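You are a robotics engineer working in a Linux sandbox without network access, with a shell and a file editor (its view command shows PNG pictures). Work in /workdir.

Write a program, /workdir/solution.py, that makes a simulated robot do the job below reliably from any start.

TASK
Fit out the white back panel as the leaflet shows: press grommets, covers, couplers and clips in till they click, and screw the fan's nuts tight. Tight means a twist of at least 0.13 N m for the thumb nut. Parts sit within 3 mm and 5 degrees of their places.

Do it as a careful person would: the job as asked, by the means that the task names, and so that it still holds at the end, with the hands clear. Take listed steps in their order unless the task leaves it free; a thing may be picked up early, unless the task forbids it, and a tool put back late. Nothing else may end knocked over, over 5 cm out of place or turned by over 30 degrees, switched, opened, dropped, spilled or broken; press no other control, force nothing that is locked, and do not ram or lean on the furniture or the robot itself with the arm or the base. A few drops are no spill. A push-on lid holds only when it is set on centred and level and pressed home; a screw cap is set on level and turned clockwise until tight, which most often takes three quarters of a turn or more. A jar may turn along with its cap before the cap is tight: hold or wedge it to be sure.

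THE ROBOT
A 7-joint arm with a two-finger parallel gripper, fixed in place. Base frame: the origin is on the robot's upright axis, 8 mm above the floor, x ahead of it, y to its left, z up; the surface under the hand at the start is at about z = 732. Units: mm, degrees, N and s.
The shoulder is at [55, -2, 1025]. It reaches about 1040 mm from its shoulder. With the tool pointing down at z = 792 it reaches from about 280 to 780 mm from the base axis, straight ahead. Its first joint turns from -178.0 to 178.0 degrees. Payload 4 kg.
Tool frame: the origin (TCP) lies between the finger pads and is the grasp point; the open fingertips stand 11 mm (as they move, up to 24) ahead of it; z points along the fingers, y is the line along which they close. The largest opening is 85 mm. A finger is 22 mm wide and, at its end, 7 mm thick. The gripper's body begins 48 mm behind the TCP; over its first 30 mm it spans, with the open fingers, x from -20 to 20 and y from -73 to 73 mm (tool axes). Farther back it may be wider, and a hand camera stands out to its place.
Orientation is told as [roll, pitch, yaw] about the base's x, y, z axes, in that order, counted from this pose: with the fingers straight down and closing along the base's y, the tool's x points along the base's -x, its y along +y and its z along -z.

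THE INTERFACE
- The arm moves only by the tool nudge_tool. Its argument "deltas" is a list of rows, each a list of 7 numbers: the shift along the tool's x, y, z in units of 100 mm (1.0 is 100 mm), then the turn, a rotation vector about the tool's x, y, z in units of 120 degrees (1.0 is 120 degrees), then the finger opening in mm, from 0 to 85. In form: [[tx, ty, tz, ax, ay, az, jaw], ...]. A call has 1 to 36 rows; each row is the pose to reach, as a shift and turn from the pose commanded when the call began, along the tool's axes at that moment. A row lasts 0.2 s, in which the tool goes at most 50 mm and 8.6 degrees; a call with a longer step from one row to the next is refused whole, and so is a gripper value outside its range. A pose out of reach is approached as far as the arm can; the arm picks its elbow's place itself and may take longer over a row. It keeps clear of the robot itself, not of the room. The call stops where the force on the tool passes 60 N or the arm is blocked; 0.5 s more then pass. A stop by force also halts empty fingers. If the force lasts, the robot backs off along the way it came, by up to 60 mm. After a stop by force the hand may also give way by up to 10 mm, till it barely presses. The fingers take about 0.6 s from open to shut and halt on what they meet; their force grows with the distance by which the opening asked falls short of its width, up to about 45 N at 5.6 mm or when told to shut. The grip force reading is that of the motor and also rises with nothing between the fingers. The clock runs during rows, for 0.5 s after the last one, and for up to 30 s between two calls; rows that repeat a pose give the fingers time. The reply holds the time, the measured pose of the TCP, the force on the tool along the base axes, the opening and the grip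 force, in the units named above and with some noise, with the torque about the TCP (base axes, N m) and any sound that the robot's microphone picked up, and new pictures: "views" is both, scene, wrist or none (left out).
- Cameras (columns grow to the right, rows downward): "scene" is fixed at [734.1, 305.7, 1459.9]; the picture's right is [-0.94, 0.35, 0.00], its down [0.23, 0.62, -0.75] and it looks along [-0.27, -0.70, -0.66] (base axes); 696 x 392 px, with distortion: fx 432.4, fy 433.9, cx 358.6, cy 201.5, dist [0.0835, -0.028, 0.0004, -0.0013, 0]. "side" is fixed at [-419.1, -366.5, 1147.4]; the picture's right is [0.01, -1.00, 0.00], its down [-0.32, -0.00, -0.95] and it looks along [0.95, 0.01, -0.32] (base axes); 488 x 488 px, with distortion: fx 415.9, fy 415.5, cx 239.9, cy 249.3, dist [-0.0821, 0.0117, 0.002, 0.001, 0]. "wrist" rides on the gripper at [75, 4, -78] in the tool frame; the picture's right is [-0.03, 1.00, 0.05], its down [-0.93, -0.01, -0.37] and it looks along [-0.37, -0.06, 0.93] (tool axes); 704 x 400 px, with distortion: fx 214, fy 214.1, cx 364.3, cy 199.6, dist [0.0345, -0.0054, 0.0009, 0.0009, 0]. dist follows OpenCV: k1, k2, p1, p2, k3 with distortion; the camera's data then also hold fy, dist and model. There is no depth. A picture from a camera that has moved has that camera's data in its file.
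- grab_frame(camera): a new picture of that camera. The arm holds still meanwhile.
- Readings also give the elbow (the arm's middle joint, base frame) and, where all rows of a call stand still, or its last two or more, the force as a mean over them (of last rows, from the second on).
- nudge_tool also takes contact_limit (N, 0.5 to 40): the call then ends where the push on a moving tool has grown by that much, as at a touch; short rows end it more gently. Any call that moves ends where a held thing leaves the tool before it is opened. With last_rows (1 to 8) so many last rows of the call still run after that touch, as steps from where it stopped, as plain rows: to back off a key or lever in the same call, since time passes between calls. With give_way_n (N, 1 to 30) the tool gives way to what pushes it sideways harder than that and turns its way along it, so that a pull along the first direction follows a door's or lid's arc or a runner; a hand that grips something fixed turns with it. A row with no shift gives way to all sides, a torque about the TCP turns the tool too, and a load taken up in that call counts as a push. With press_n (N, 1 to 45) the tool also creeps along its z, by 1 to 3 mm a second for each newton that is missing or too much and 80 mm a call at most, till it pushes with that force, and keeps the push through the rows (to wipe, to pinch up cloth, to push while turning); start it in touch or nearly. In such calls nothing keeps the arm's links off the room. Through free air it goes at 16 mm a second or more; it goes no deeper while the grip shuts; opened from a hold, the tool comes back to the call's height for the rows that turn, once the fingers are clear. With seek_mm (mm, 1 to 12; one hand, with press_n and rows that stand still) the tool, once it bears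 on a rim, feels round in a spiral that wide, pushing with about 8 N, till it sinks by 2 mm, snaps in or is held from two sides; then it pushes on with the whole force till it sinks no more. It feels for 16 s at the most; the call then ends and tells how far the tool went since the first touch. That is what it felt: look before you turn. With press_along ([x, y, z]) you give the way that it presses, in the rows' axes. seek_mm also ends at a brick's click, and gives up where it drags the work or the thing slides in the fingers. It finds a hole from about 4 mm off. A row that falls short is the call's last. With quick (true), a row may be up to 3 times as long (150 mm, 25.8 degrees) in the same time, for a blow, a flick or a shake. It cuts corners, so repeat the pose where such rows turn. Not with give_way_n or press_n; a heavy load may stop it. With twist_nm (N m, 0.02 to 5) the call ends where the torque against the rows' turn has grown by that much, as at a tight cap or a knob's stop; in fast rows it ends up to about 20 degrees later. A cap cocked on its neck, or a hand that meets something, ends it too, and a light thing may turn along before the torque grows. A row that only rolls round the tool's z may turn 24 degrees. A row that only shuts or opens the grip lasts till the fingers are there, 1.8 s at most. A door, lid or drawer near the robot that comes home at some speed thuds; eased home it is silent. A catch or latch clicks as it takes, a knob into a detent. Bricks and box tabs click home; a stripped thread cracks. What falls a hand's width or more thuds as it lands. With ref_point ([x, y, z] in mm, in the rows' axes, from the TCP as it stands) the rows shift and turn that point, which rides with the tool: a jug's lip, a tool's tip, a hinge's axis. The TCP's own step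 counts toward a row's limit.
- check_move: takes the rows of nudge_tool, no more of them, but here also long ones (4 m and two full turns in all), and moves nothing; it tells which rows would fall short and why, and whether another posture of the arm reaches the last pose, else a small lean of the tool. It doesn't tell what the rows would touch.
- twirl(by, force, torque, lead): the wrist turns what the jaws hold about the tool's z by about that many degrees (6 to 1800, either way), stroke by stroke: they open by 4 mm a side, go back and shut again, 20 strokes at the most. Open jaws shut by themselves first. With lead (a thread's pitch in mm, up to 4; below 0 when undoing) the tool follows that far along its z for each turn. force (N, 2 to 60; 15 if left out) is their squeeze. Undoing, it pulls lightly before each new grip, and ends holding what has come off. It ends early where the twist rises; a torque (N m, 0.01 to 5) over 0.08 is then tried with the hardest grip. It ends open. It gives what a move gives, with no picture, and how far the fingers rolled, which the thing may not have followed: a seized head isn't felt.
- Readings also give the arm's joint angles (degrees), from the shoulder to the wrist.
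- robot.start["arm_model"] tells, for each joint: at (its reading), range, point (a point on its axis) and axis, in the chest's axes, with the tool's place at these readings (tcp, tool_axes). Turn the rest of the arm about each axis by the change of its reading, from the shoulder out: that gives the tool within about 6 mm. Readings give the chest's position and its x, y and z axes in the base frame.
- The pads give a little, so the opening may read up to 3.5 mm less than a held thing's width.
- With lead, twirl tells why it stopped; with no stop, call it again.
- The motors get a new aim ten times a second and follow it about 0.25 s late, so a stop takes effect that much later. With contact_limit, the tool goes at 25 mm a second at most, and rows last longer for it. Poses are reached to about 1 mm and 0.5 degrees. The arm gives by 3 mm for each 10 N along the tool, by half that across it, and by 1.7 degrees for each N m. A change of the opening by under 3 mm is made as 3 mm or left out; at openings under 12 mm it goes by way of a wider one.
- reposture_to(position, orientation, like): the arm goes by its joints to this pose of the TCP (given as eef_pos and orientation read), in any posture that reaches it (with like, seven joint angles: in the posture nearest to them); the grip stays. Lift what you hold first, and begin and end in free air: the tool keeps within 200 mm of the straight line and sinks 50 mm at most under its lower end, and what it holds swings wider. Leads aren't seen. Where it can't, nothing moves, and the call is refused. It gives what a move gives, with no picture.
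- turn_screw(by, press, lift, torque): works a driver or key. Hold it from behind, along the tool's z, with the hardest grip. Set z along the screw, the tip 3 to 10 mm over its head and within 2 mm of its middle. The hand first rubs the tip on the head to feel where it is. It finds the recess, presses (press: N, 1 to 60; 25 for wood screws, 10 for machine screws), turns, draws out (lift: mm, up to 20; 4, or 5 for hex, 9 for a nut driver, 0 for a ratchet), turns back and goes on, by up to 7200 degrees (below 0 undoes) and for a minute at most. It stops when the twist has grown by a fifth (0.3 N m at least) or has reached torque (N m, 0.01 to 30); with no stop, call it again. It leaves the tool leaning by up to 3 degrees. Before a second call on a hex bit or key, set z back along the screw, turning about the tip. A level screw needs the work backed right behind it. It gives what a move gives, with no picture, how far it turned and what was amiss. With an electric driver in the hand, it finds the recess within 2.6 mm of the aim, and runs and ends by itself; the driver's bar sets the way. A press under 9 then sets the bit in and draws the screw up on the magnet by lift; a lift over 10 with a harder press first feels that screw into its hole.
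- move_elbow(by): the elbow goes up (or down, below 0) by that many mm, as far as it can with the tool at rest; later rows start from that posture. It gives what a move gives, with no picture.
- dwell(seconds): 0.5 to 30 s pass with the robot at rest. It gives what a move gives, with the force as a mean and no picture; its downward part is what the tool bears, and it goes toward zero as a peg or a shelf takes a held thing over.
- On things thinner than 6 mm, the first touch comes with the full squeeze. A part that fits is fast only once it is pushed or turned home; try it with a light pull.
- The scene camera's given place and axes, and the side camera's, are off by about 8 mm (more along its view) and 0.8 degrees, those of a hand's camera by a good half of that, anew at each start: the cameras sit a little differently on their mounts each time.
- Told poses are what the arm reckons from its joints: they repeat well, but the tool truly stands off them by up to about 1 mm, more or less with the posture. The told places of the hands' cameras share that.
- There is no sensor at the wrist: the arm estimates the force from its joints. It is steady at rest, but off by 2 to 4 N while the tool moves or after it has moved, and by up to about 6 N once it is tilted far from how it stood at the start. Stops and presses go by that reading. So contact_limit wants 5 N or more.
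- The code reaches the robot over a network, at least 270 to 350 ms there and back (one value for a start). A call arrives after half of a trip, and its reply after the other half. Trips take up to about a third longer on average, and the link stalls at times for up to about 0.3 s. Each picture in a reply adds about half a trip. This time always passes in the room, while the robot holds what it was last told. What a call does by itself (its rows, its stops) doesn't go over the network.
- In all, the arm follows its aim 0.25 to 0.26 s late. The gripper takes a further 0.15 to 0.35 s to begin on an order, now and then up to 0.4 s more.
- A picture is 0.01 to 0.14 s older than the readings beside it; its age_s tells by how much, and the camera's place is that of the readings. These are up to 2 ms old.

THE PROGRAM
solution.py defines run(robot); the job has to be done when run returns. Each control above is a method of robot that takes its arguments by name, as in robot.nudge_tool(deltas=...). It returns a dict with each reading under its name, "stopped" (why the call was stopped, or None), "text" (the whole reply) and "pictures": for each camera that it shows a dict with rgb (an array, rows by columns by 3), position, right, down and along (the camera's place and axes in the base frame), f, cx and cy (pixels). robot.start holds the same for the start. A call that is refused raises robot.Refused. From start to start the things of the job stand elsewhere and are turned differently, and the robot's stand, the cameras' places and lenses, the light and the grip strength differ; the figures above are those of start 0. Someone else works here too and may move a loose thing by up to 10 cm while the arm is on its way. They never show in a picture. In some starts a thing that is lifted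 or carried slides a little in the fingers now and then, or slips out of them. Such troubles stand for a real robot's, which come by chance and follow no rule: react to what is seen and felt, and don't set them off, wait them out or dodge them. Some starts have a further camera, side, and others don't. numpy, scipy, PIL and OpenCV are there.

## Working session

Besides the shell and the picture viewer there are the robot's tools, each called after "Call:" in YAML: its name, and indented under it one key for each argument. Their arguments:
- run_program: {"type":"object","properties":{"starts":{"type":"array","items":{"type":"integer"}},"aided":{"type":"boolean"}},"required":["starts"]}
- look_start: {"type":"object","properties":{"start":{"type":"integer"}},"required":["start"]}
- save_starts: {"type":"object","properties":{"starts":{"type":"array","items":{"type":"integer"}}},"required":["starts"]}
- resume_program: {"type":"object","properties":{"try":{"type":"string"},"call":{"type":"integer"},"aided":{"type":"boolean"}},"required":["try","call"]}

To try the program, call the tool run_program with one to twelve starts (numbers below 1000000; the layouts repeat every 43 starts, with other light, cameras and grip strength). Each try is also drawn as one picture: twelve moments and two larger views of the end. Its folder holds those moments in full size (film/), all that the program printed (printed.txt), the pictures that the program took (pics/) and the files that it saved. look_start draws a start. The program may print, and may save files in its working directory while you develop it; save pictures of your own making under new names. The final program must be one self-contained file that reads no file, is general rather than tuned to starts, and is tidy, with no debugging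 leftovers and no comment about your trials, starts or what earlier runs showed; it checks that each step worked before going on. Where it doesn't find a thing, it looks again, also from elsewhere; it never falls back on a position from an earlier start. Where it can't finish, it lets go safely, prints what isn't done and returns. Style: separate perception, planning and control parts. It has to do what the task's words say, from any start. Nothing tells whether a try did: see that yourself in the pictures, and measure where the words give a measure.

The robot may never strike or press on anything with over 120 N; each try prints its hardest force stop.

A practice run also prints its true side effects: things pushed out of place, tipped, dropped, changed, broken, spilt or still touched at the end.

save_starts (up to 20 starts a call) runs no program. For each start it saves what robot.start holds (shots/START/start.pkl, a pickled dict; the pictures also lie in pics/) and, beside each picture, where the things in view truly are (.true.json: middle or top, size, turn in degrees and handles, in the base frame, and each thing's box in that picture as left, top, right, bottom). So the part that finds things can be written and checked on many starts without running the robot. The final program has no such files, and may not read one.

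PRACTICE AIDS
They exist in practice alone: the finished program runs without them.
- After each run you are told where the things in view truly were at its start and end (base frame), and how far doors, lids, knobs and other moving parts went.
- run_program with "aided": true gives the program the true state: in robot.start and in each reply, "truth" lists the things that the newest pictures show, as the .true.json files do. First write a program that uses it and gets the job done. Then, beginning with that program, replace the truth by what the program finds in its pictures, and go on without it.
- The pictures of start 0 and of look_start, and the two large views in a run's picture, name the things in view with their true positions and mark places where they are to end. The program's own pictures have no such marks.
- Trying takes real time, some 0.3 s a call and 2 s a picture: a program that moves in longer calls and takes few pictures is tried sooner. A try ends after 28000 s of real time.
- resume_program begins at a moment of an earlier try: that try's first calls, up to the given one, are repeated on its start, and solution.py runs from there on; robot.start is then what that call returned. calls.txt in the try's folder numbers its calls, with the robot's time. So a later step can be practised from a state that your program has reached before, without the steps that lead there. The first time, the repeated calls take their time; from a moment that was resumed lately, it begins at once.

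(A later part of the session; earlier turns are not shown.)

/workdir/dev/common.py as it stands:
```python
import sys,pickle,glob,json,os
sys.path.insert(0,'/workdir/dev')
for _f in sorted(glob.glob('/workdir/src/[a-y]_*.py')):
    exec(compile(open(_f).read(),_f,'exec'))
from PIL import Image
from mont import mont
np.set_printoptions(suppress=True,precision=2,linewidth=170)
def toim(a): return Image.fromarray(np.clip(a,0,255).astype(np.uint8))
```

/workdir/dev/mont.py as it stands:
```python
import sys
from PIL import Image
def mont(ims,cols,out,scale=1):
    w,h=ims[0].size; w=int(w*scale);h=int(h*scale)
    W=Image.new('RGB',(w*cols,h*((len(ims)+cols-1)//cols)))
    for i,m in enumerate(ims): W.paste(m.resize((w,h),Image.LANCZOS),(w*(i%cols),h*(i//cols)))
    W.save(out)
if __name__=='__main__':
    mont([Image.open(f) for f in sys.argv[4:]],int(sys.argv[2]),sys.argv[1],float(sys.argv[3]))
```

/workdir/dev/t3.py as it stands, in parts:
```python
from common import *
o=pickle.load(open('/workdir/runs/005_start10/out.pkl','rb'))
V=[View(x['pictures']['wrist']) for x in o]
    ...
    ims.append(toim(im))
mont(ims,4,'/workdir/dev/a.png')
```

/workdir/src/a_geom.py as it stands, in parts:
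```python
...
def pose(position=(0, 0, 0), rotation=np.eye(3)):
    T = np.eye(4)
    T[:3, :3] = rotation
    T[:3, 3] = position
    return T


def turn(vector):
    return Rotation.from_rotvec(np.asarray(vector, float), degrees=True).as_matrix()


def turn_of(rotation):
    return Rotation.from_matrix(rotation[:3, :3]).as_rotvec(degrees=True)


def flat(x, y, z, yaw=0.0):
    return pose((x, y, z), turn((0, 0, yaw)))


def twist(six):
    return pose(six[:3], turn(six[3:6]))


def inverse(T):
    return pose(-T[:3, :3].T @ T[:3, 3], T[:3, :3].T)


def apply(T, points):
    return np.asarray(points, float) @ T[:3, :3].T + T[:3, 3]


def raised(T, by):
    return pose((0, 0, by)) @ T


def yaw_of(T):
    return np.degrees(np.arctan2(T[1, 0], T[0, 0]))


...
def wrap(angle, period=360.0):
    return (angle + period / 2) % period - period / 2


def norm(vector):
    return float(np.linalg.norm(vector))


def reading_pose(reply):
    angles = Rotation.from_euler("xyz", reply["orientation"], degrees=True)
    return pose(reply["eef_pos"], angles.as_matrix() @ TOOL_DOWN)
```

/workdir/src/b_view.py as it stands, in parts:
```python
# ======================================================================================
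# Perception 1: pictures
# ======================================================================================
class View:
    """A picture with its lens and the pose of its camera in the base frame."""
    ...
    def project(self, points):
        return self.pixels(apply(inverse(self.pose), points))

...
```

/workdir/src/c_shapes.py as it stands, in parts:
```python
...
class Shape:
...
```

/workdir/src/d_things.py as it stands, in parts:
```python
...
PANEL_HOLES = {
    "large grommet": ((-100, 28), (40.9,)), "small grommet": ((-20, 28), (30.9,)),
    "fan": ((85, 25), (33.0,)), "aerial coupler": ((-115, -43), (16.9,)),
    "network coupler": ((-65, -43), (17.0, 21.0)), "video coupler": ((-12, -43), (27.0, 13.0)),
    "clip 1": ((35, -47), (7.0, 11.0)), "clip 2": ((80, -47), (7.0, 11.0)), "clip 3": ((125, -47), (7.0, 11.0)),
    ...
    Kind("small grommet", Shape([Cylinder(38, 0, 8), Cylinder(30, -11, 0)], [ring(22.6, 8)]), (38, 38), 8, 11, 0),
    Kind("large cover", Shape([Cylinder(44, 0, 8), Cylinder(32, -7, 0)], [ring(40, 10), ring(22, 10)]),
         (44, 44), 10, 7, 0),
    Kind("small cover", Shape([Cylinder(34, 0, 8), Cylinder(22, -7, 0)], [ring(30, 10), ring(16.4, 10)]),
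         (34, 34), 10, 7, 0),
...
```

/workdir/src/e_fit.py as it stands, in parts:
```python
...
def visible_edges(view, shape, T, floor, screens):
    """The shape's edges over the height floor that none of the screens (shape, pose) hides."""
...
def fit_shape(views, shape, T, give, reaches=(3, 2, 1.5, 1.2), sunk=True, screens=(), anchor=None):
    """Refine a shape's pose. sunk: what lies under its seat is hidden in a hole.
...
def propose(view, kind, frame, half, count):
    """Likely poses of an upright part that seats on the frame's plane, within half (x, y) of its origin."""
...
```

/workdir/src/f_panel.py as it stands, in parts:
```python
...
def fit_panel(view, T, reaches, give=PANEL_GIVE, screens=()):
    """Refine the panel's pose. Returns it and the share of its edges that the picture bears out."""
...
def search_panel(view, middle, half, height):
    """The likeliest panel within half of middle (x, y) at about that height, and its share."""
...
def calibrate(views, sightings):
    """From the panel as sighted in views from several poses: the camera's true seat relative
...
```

```bash
cd /workdir; cat > src/g_hand.py <<'E'

# ======================================================================================
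# The hand's own shape
# ======================================================================================


def tip_reach(gap):
    """How far the fingertips stand ahead of the TCP at this opening."""
    return np.sqrt(57.15 ** 2 - (gap / 2 - 4.9) ** 2) - 32.5


def fingers(gap):
    tip = tip_reach(gap)
    return Shape([Box(22, 7, tip - 38, tip, (0, side * (gap / 2 + 3.5))) for side in (-1, 1)]
                 + [Box(28, 22, tip - 70, tip - 32, (0, side * (gap / 2 + 11))) for side in (-1, 1)])

E
cat >> dev/common.py <<'E'
def overlay(view,items,S=3,crop=None,gam=.7):
    im=cv2.resize(np.clip(255*(np.clip(view.rgb,0,255)/255)**gam,0,255).astype(np.uint8),None,fx=S,fy=S,interpolation=cv2.INTER_CUBIC)
    for pts,col in items:
        uv,ok=view.project(pts)
        for u,v in (uv[ok]+.5)*S-.5: 
            if abs(u)<1e4 and abs(v)<1e4: cv2.circle(im,(int(round(u)),int(round(v))),1 if S>3 else 0,col,-1)
    if crop is not None:
        c=(view.project(np.array([crop[0]]))[0][0]*S).astype(int);h=int(crop[1]*S)
        return Image.fromarray(im).crop((c[0]-h,c[1]-h,c[0]+h,c[1]+h))
    return Image.fromarray(im)
def edges_of(view,shape,T,floor=-1e9,screens=()):
    return apply(T,visible_edges(view,shape,T,floor,list(screens))[0])
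E
cat > dev/t5.py <<'E'
from common import *
import time
o=pickle.load(open('/workdir/runs/005_start10/out.pkl','rb'))
V=[View(x['pictures']['wrist']) for x in o]
for v,x in zip(V,o):
    v.pose=v.told@twist([6.46,-5.07,-0.04,-0.02,-0.33,0.4]); v.screens=[(fingers(x['finger_gap']),reading_pose(x))]
P=flat(406.25,-299.82,768.2,-124.75)
L=[(14,-328,60,'large grommet'),(14,-242,60,'small grommet'),(15,-328,-25,'large cover'),(15,-242,-25,'small cover'),(15,-340,-95,'aerial coupler'),(15,-285,-95,'network coupler'),(15,-229,-95,'video coupler'),(18,230,-95,'clip'),(19,285,-95,'clip'),(20,251,63,'fan'),(17,321,39,'guard'),(17,250,2,'nut')]
ims=[]
for i,x,y,n in L:
    k=KINDS[n];t0=time.time()
    C=propose(V[i],k,P@flat(np.sign(x)*285,-10,-12),(110,130),5);t1=time.time()
    F=sorted([fit_shape([V[i]],k.shape,T,(5,5,0,0,0,8 if k.period else 0)) for T in C],key=lambda f:-f[1])
    print(n,'%.2f %.2f'%(t1-t0,time.time()-t1),[((inverse(P)@T)[:2,3].round(1).tolist(),round(yaw_of(inverse(P)@T)),round(s,2)) for T,s in F[:4]])
    T=F[0][0]
    ims.append(overlay(V[i],[(edges_of(V[i],k.shape,T,T[2,3]-1),(255,0,0))],S=4,crop=(T[:3,3]+[0,0,6],50)))
mont(ims,4,'/workdir/dev/a.png')
mont([overlay(V[i],[(edges_of(V[i],*V[i].screens[0]),(255,0,0))],S=2,gam=.5).crop((300,450,1100,800)) for i in (3,21,22,23,24)],2,'/workdir/dev/b.png')
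print([x['finger_gap'] for x in o[20:]])
E
python3 dev/t5.py
```

```text
large grommet 0.06 0.05 [([-328.1, 59.6], 0, 0.92), ([-327.2, -23.1], 0, 0.22), ([-242.6, 54.5], 0, 0.19), ([-246.8, 60.7], 0, 0.15)]
small grommet 0.03 0.04 [([-241.8, 59.6], 0, 0.9), ([-322.9, 59.6], 0, 0.28), ([-248.9, 56.2], 0, 0.18), ([-249.5, 61.4], 0, 0.15)]
large cover 0.05 0.05 [([-328.0, -25.4], 0, 0.9), ([-325.1, -25.3], 0, 0.25), ([-243.7, -29.1], 0, 0.13), ([-246.8, -24.2], 0, 0.13)]
small cover 0.05 0.04 [([-241.8, -25.4], 0, 0.78), ([-323.3, -23.4], 0, 0.24), ([-282.7, -94.0], 0, 0.21), ([-248.8, -24.5], 0, 0.17)]
aerial coupler 0.05 0.04 [([-340.1, -95.5], 0, 0.8), ([-329.4, -26.0], 0, 0.33), ([-285.3, -89.6], 0, 0.32), ([-244.3, -27.9], 0, 0.26)]
network coupler 0.39 0.04 [([-284.9, -95.4], 0, 0.9), ([-284.9, -88.2], 0, 0.53), ([-289.6, -95.4], 0, 0.46), ([-280.3, -95.4], 0, 0.45)]
video coupler 0.40 0.04 [([-228.7, -95.2], 0, 0.68), ([-283.0, -91.6], 90, 0.37), ([-286.9, -91.8], 88, 0.26), ([-231.5, -84.0], -1, 0.22)]
clip 0.69 0.03 [([285.0, -97.1], 0, 0.56), ([285.0, -86.6], 0, 0.47), ([285.8, -82.7], 175, 0.25), ([351.8, -138.2], 115, 0.0)]
clip 0.69 0.05 [([285.4, -94.9], 0, 0.77), ([340.5, -94.7], 0, 0.56), ([228.5, -95.0], 0, 0.48), ([285.3, -109.5], 179, 0.47)]
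fan 0.14 0.06 [([251.1, 63.0], 75, 0.92), ([322.1, 36.9], 83, 0.52), ([317.0, 35.3], 3, 0.27), ([325.1, 35.7], 75, 0.23)]
guard 0.14 0.06 [([322.4, 37.9], 83, 0.9), ([313.9, 39.0], 83, 0.52), ([331.0, 36.9], 83, 0.51), ([323.5, 46.5], 83, 0.46)]
nut 0.03 0.03 [([327.4, -34.9], 0, 0.79), ([250.4, 0.6], 0, 0.78), ([252.4, 62.8], 0, 0.35), ([325.3, -27.7], 0, 0.26)]
[85.1, 60.5, 40.3, 20.3, 0.0]
```

View /workdir/dev/a.png

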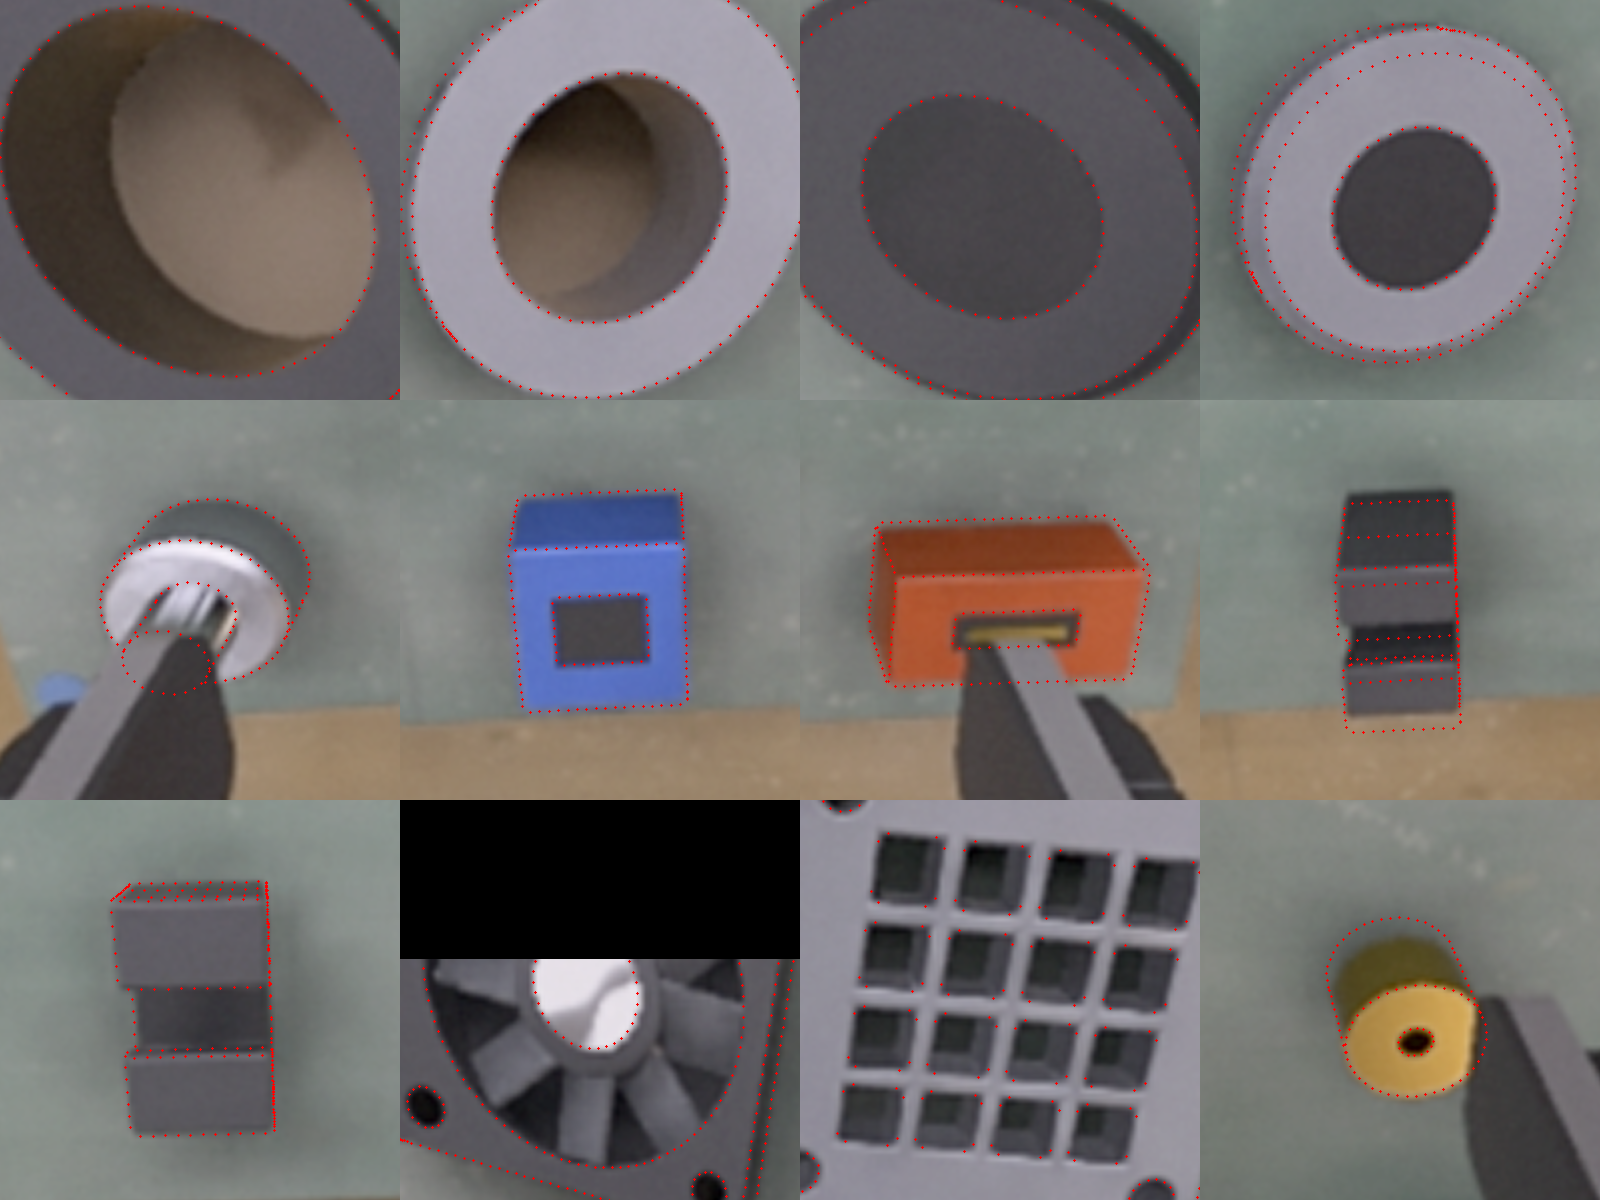

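View /workdir/dev/b.png

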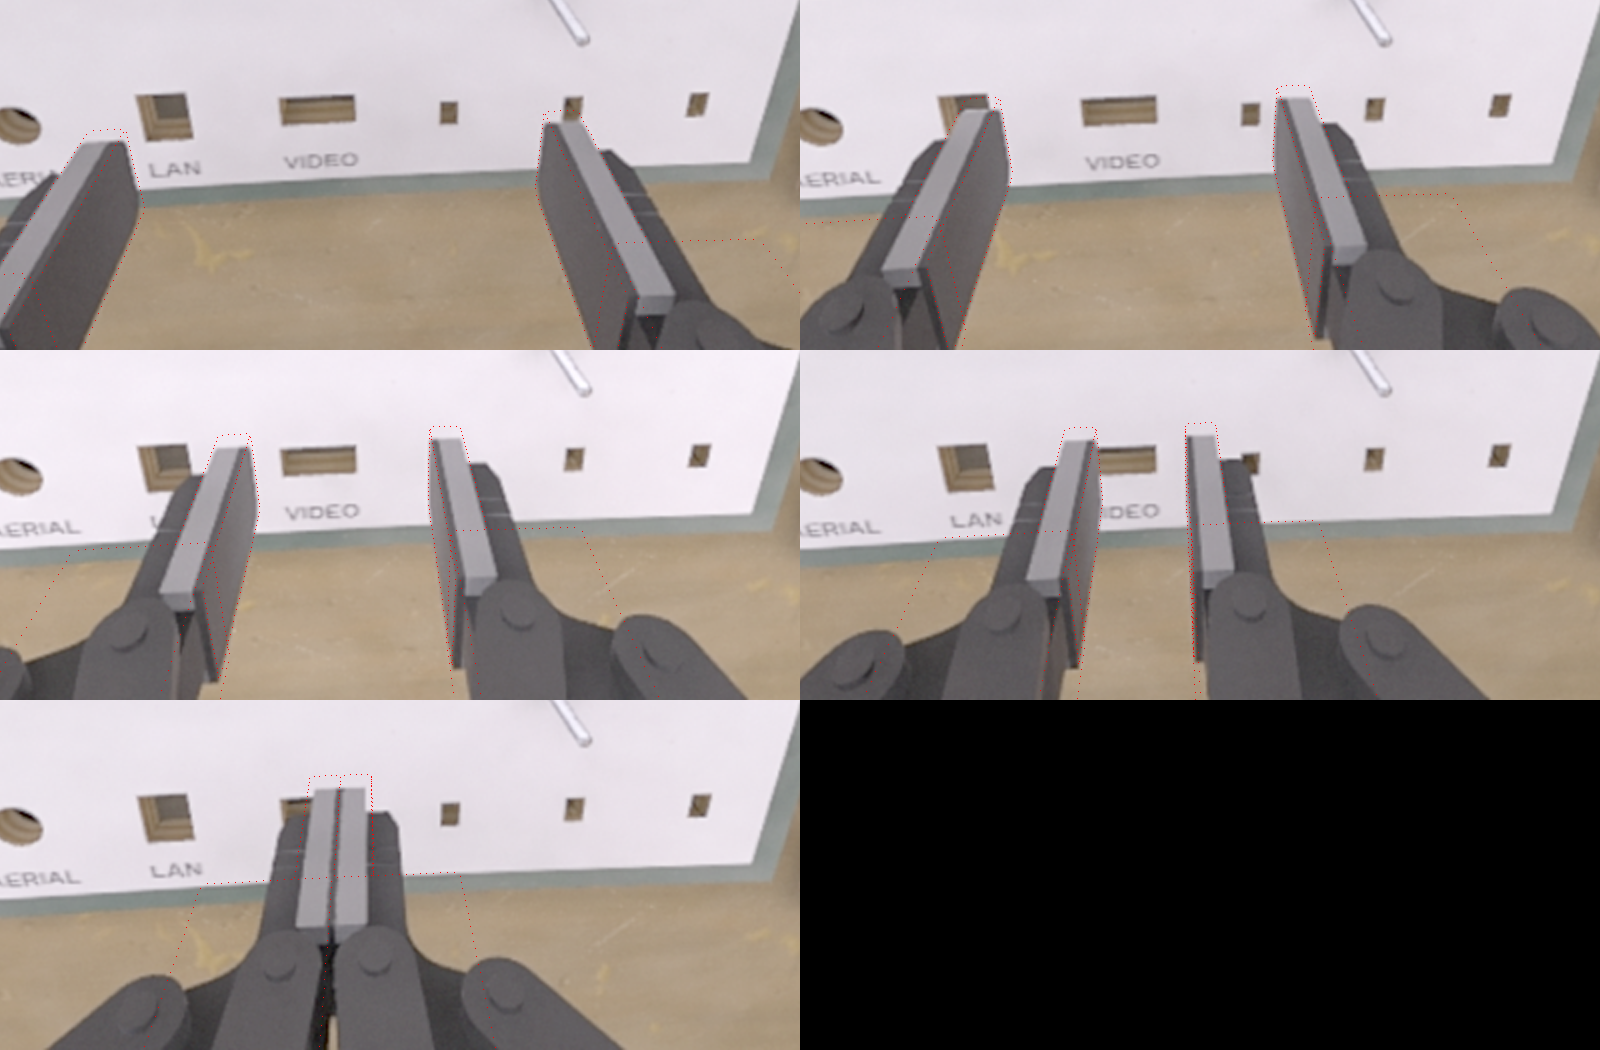

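```bash
cd /workdir; cat > src/m_arm.py <<'E'

# ======================================================================================
# Control 1: the arm
# ======================================================================================

SHOULDER = np.array([60.0, 0.0, 1025.0])


def attitude(yaw, lean=0.0):
    """The tool pointing down, its camera toward yaw + 180, leant about the closing line
    so that the fingers point toward the camera's side."""
    return turn((0, 0, yaw)) @ TOOL_DOWN @ turn((0, lean, 0))


def bearing(position):
    return np.degrees(np.arctan2(position[1] - SHOULDER[1], position[0] - SHOULDER[0]))


def yaw_and_lean(T):
    """The tool's yaw, counted so that the last joint stays within its range, and its lean."""
    middle = bearing(T[:3, 3]) + 180
    yaw = middle + wrap(np.degrees(np.arctan2(-T[0, 1], T[1, 1])) - middle)
    return yaw, turn_of(attitude(yaw).T @ T[:3, :3])[1]


class Arm:
    def __init__(self, robot):
        self.robot = robot
        self.jaw = 85.0
        self.clicks = 0
        self.note(robot.start)

    def note(self, reply):
        self.reply = reply
        self.pose = reading_pose(reply)
        self.gap = reply["finger_gap"]
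        self.force = np.array(reply.get("mean force", reply["wrist_force"]), float)
        return reply

    def run(self, poses, **options):
        """Go through the poses, one a row. The rows count from the pose as it reads now."""
        back = inverse(self.pose)
        rows = [[*map(float, (back @ T)[:3, 3] / 100), *map(float, turn_of(back @ T) / 120), float(self.jaw)]
                for T in poses]
        return self.note(self.robot.nudge_tool(deltas=rows, views=options.pop("views", "none"), **options))

    def line(self, start, goal, step):
        (yaw0, lean0), (yaw1, lean1) = yaw_and_lean(start), yaw_and_lean(goal)
        rest0, rest1 = (turn_of(attitude(*yaw_and_lean(T)).T @ T[:3, :3]) for T in (start, goal))
        shift = goal[:3, 3] - start[:3, 3]
        count = int(np.ceil(max(norm(shift) / step, np.hypot(yaw1 - yaw0, lean1 - lean0) / 7.5, 1)))
        return [pose(start[:3, 3] + u * shift,
                     attitude(yaw0 + u * (yaw1 - yaw0), lean0 + u * (lean1 - lean0)) @ turn(rest0 + u * (rest1 - rest0)))
                for u in np.arange(1, count + 1) / count]

    def move(self, *goals, step=35.0, rest=2, **options):
        """Go through the goals along straight lines. Returns False if something stopped the arm."""
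        poses = []
        for goal in goals:
            poses += self.line(poses[-1] if poses else self.pose, goal, step)
        poses += [poses[-1]] * rest
        while poses:
            count = min(len(poses), 36)
            while abs(yaw_and_lean(poses[count - 1])[0] - yaw_and_lean(self.pose)[0]) > 170:
                count -= 1
            if self.run(poses[:count], **options)["stopped"]:
                return False
            poses = poses[count:]
        return True

    def trim(self, goal, within=0.15):
        """Take out what is left between the pose as it reads and the goal."""
        for _ in range(4):
            left = inverse(self.pose) @ goal
            if norm(left[:3, 3]) < within and norm(turn_of(left)) < 0.2:
                break
            self.move(goal)

    def grip(self, jaw):
        self.jaw = float(np.clip(jaw, 0, 85))
        self.run([self.pose] * 3)

E
cat > dev/build.sh <<'E'
#!/bin/bash
# usage: build.sh experiment.py  -> library + experiment ; build.sh -> final
cd /workdir
if [ -n "$1" ]; then cat src/[a-y]_*.py "$@" > solution.py; else cat src/[a-z]_*.py > solution.py; fi
python3 -m py_compile solution.py
E
chmod +x dev/build.sh
cat > dev/xbase.py <<'E'
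import pickle
np.set_printoptions(suppress=True,precision=2,linewidth=170)
LOG=[]
class X:
    def __init__(s,robot):
        s.robot=robot; s.arm=Arm(robot); s.seat=np.eye(4)
        fits=[search_panel(View(p),(200,-100),700,SEARCH_HEIGHT) for p in robot.start['pictures'].values()]
        P=max(fits,key=lambda f:f[1])[0]; s.P=flat(*P[:3,3],yaw_of(P))
        s.arm.move(s.at(0,0,140,-90))
        v=s.look(); T,sh=search_panel(v,s.P[:2,3],60,s.P[2,3]); s.P=flat(*T[:3,3],yaw_of(T))
        vs=[];Ts=[]
        for a in [(0,0,90,-90,0),(0,-10,90,0,0),(0,-40,90,0,22),(0,-10,90,0,-18),(0,0,90,90,0)]:
            s.arm.move(s.at(*a)); v=s.look(); T,sh=fit_panel(v,s.P,(20,14,9,5,3,2,1.5)); vs.append(v);Ts.append(T)
        s.seat,s.P,mis=calibrate(vs,Ts)
        print('seat',s.seat[:3,3],turn_of(s.seat),'P',s.P[:3,3],turn_of(s.P),mis)
    def at(s,x,y,z,yaw=0,lean=0):
        return pose(apply(s.P,(x,y,z)),attitude(yaw_of(s.P)+270+yaw,lean))
    def look(s,tag=''):
        r=s.robot.grab_frame(camera='wrist'); v=View(r['pictures']['wrist']); v.pose=v.told@s.seat
        v.screens=[(fingers(s.arm.gap),s.arm.pose)]
        LOG.append(dict(tag=tag,pic=r['pictures']['wrist'],tool=s.arm.pose.copy(),gap=s.arm.gap,seat=s.seat,P=s.P,truth=r.get('truth')))
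        s.last=r
        return v
    def show(s,tag):
        r=s.arm.reply; q=apply(inverse(s.P),s.arm.pose[:3,3])
        extra={k:v for k,v in r.items() if k not in ('stopped','text','time_s','eef_pos','orientation','wrist_force','mean force','torque','finger_gap','gripper_force','joint angles','elbow',"joints allow a turn about the tool's z of",'chest position','chest axes','truth','pictures')}
        print(tag,q,'tip %.2f'%(q[2]-tip_reach(s.arm.gap)),'F',s.arm.force,'gap',s.arm.gap,r['gripper_force'],r['stopped'] or '',extra or '')
    def find(s,name,x,y,yaw=0,z=TRAY_LEVEL):
        k=KINDS[name]; G=s.at(x,y,z+k.top+40,yaw); cam=(inverse(s.arm.pose)@s.look().pose)[:3,3]
        s.arm.move(raised(s.arm.pose,max(0,s.P[2,3]+70-s.arm.pose[2,3])),raised(G,30),G@pose((-65,0,0))); v1=s.look(name+' top')
        F=[fit_shape([v1],k.shape,T,(5,5,0,0,0,8 if k.period else 0)) for T in propose(v1,k,s.P@flat(x,y,z),(15,15),3)]
        T,sh=max(F,key=lambda f:f[1])
        s.arm.move(G); v2=s.look(name+' obl')
        T2,sh2=fit_shape([v1,v2],k.shape,T,(5,5,3,0,0,8 if k.period else 0))
        print(name,(inverse(s.P)@T)[:3,3],round(sh,2),(inverse(s.P)@T2)[:3,3],round(sh2,2),round(yaw_of(inverse(s.P)@T2),1))
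        return T2
E
cat > dev/x3.py <<'E'
def run(robot):
    x=X(robot); a=x.arm
    print(x.last.keys())
    for g in (0,25,50):
        a.jaw=g; a.move(x.at(0,-5,tip_reach(g)+6)); x.show('above')
        a.move(x.at(0,-5,tip_reach(g)-6),step=1,rest=0,contact_limit=6); x.show('touch')
        if g==0:
            print(a.reply['text'])
            a.note(robot.dwell(seconds=.5)); x.show('dwell')
            for i in range(3): a.move(raised(a.pose,-2)); x.show('more')
        a.move(raised(a.pose,30))
    G=x.at(-30,-10,50); a.move(G)
    for i in range(5):
        print((inverse(a.pose)@G)[:3,3],turn_of(inverse(a.pose)@G)); a.move(G)
    T=x.find('large grommet',-328,60,-60)
    a.grip(58); G=pose(T[:3,3]+[0,0,tip_reach(48)+1.5],attitude(yaw_of(x.P)+270-60))
    a.move(raised(G,12)); a.trim(raised(G,12)); a.move(G,step=3,contact_limit=8); x.show('down'); a.trim(G); x.show('trim')
    a.grip(0); x.show('shut'); held=inverse(a.pose)@T; x.look('shut')
    a.move(raised(G,20),step=4); x.show('lift'); a.move(raised(G,70)); 
    goal=x.P@flat(-100,28,0,-20)@inverse(held)
    a.move(raised(goal,50),raised(goal,18)); a.trim(raised(goal,18)); x.show('hover')
    v=x.look('held')
    H,sh=fit_shape([v],KINDS['large grommet'].shape,a.pose@held,(3,3,0.01,0,0,0),sunk=False); print('inhand',(inverse(x.P)@H)[:3,3],sh)
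    Pv,sh=fit_panel(v,x.P,(4,2,1.5),(3,3,.3,0,0,1),[(KINDS['large grommet'].shape,H)]); print('panel',(inverse(x.P)@Pv)[:3,3],sh)
    a.move(raised(goal,-3),step=1,rest=0,contact_limit=6); x.show('touch')
    for i in range(7): a.move(raised(a.pose,-2)); x.show('more')
    print(a.reply['text'])
    x.look('pressed')
    a.move(raised(a.pose,12)); x.show('relax')
    a.grip(58); a.move(raised(goal,50)); x.look('after')
    x.find('clip',285,-95,90); x.find('nut',250,0,90)
    a.move(x.at(215,-95,25,90,-25)); x.look('clipside')
    pickle.dump(LOG,open('log.pkl','wb'))
E
dev/build.sh dev/xbase.py dev/x3.py
```

```text
(no output)
```

Call:
run_program:
  starts: [10]
  aided: true

```text
start 10: the program ran to its end; ended at 132 s after 83 calls; force stops 0; side effects: none; picture: runs/007_start10/film.png
truly, at the start (base frame, mm): cooling fan middle [314.0, -542.0, 763.0], turned -140.0 degrees; fan guard middle [254.0, -586.0, 760.0], turned -132.0 degrees; large grommet middle [642.0, -64.0, 754.0], turned -125.0 degrees; small grommet middle [593.0, -135.0, 754.0], turned -125.0 degrees; large grommet cover middle [572.0, -16.0, 757.0], turned -125.0 degrees; small grommet cover middle [523.0, -87.0, 757.0], turned -125.0 degrees; aerial coupler middle [522.0, 34.0, 758.0], turned -125.0 degrees; network coupler middle [490.0, -11.0, 756.0], turned -125.0 degrees; video coupler middle [458.0, -57.0, 756.0], turned -125.0 degrees; cable clip middle [197.0, -435.0, 759.0], turned -125.0 degrees; cable clip middle [166.0, -480.0, 759.0], turned -125.0 degrees; cable clip middle [134.0, -525.0, 759.0], turned -125.0 degrees; thumb nut middle [264.0, -506.0, 762.0], turned -33.0 degrees; thumb nut middle [191.0, -549.0, 762.0], turned -126.0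 degrees; back panel middle [406.0, -300.0, 779.0], turned -125.0 degrees; leaflet middle [580.0, -431.0, 872.0], turned -128.0 degrees
truly, at the end (base frame, mm): cooling fan middle [314.0, -542.0, 763.0], turned -140.0 degrees; fan guard middle [254.0, -586.0, 760.0], turned -132.0 degrees; large grommet middle [486.0, -233.0, 767.0], turned -144.0 degrees; small grommet middle [593.0, -135.0, 754.0], turned -125.0 degrees; large grommet cover middle [572.0, -16.0, 757.0], turned -125.0 degrees; small grommet cover middle [523.0, -87.0, 757.0], turned -125.0 degrees; aerial coupler middle [522.0, 34.0, 758.0], turned -125.0 degrees; network coupler middle [490.0, -11.0, 756.0], turned -125.0 degrees; video coupler middle [458.0, -57.0, 756.0], turned -125.0 degrees; cable clip middle [197.0, -435.0, 759.0], turned -125.0 degrees; cable clip middle [166.0, -480.0, 759.0], turned -125.0 degrees; cable clip middle [134.0, -525.0, 759.0], turned -125.0 degrees; thumb nut middle [264.0, -506.0, 762.0], turned -33.0 degrees; thumb nut middle [191.0, -549.0, 762.0], turned -126.0 degrees; back panel middle [406.0, -300.0, 779.0], turned -125.0 degrees; drawer side middle [119.0, -714.0, 775.0], turned -125.0 degrees
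rce on the tool changed by as much as was asked; the commanded pose now lies on the row's line, as far along as the tool got"}
[ 0.77 -0.34 -0.13] [ 0.    0.   -0.01]
[ 0.03  0.18 -0.43] [ 0.    0.   -0.01]
[ 0.03  0.18 -0.33] [ 0.    0.   -0.01]
[-0.67 -0.31  0.77] [ 0.    0.   -0.01]
[ 0.09  0.26 -0.53] [ 0.    0.   -0.01]
large grommet [-327.94   59.2   -12.  ] 0.93 [-327.98   59.25  -11.96] 0.95 -0.0
down [-327.22   59.1    10.96] tip -8.36 F [-0.42 -0.75 -0.83] gap 58.0 0.1  
trim [-328.2    59.28   10.86] tip -8.46 F [-0.3  -0.56 -0.88] gap 58.0 0.1  
shut [-328.11   59.34   10.96] tip -10.38 F [-0.36 -0.55 -0.87] gap 48.1 56.4  
lift [-327.57   59.25   30.46] tip 9.12 F [-0.63 -0.53 -1.56] gap 48.1 56.4  
hover [-100.52   28.64   42.11] tip 20.76 F [-0.82 -0.61 -0.99] gap 48.1 56.6  
inhand [-100.     28.58   19.19] 0.7164390087127686
panel [ 0.17 -0.24 -0.11] 0.9882005899705014
touch [-100.12   28.42   30.81] tip 9.46 F [ 0.3 -0.5 -1. ] gap 48.1 55.7 stopped in row 15: the force on the tool changed by as much as was asked; the commanded pose now lies on the row's line, as far along as the tool got {'stopped in row 15': "the force on the tool changed by as much as was asked; the commanded pose now lies on the row's line, as far along as the tool got"}
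more [-100.12   28.42   28.91] tip 7.56 F [-0.08 -1.01 -0.01] gap 48.1 55.9  
more [-100.2    28.36   26.81] tip 5.46 F [-0.32 -0.94 -0.21] gap 48.1 56.4  
more [-100.2    28.36   24.91] tip 3.56 F [-0.19 -1.34 -0.05] gap 48.1 56.1  
more [-100.15   28.64   24.41] tip 3.06 F [-0.84 -0.81  2.57] gap 48.1 56.7  
more [-100.2    28.72   24.41] tip 3.06 F [-1.75 -0.28  5.31] gap 48.1 56.4  
more [-100.12   28.78   24.11] tip 2.76 F [-2.93  0.31  9.11] gap 48.1 56.7  
more [-100.04   28.83   24.01] tip 2.66 F [-4.    0.82 12.79] gap 48.1 56.5  
time_s: 107.6
eef_pos: [487.1, -234.0, 791.7]
orientation: [0.3, -0.3, 65.1]
wrist_force: [-4.0, 0.8, 12.9]
mean force: [-4.0, 0.82, 12.79]
torque: [-0.03, -0.03, 0.1]
finger_gap: 48.1
gripper_force: 56.5
joint angles: [-28.4, 42.0, 1.0, 96.7, -1.4, 41.6, -84.7]
elbow: [304.9, -138.9, 1337.1]
joints allow a turn about the tool's z of: [140.0, -310.0]
chest position: [-0.4, 0.0, 1024.7]
chest axes: [[1.0, 0.0, 0.0003], [0.0, 1.0, -0.0001], [-0.0003, 0.0001, 1.0]]
relax [-100.13   27.92   28.91] tip 7.56 F [-0.93 -1.59 -1.77] gap 48.1 55.9  
clip [285.59 -94.35 -12.  ] 0.64 [285.73 -94.46 -12.31] 0.6 0.1
nut [250.89   1.16 -12.  ] 0.91 [250.91   1.15 -12.09] 0.85 -0.0
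```

```bash
cd /workdir; head -28 runs/007_start10/printed.txt | cut -c1-170 | grep -v -E "chest|elbow|joint"; cat > dev/t6.py <<'E'
from common import *
L=pickle.load(open('/workdir/runs/007_start10/log.pkl','rb'))
ims=[]
for e in L:
    if e['tag'] in ('shut','held','pressed','after','clip obl','nut obl','clipside'):
        v=View(e['pic']);v.pose=v.told@e['seat']
        c=apply(e['tool'],(0,0,22))
        if e['tag'] in('clip obl','nut obl','after'): c=apply(e['tool'],(0,0,50))
        if e['tag']=='clipside': c=apply(e['P'],(245,-95,-5))
        ims.append(overlay(v,[],S=3,crop=(c,70)))
mont(ims,4,'/workdir/dev/a.png')
E
python3 dev/t6.py
```

```text
seat [ 6.64 -5.19  0.64] [ 0.02 -0.36  0.43] P [ 406.36 -299.7   767.62] [   0.05   -0.02 -124.79] 0.06861333249675305
dict_keys(['stopped', 'text', 'taken', 'truth', 'pictures'])
above [ 0.18 -5.52 30.88] tip 6.44 F [-0.43 -0.79 -0.68] gap 0.0 46.0  
touch [ 0.2  -5.03 23.88] tip -0.56 F [-0.2 -2.  -0.1] gap 0.0 45.9 stopped in row 12: the force on the tool changed by as much as was asked; the commanded pose now lies 
time_s: 28.9
eef_pos: [402.1, -297.0, 791.5]
orientation: [0.0, 0.0, 145.2]
wrist_force: [-0.2, -2.0, -0.1]
torque: [-0.09, -0.15, -0.01]
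finger_gap: 0.0
gripper_force: 45.9
stopped in row 12: the force on the tool changed by as much as was asked; the commanded pose now lies on the row's line, as far along as the tool got
dwell [ 0.2  -5.03 23.88] tip -0.56 F [-0.19 -1.98  0.1 ] gap 0.0 45.9  
more [ 0.23 -4.89 23.78] tip -0.66 F [-0.75 -1.4   4.1 ] gap 0.0 46.5  
more [ 0.23 -4.89 23.78] tip -0.66 F [-1.8  -0.55  8.32] gap 0.0 47.5  
more [ 0.14 -4.94 23.78] tip -0.66 F [-2.67  0.18 12.49] gap 0.0 46.8  
above [-0.24 -5.45 29.68] tip 5.53 F [ 0.82 -1.58 -0.7 ] gap 24.8 0.1  
touch [ 0.17 -4.8  23.78] tip -0.37 F [ 0.3 -0.9  0.4] gap 24.8 0.1 stopped in row 10: the force on the tool changed by as much as was asked; the commanded pose now lies 
above [ 0.59 -5.24 27.08] tip 6.08 F [ 0.33 -0.75 -0.96] gap 50.0 0.0  
touch [-0.27 -4.87 20.88] tip -0.12 F [-0.8 -1.5  0.2] gap 50.0 0.2 stopped in row 10: the force on the tool changed by as much as was asked; the commanded pose now lies 
[ 0.77 -0.34 -0.13] [ 0.    0.   -0.01]
[ 0.03  0.18 -0.43] [ 0.    0.   -0.01]
[ 0.03  0.18 -0.33] [ 0.    0.   -0.01]
```

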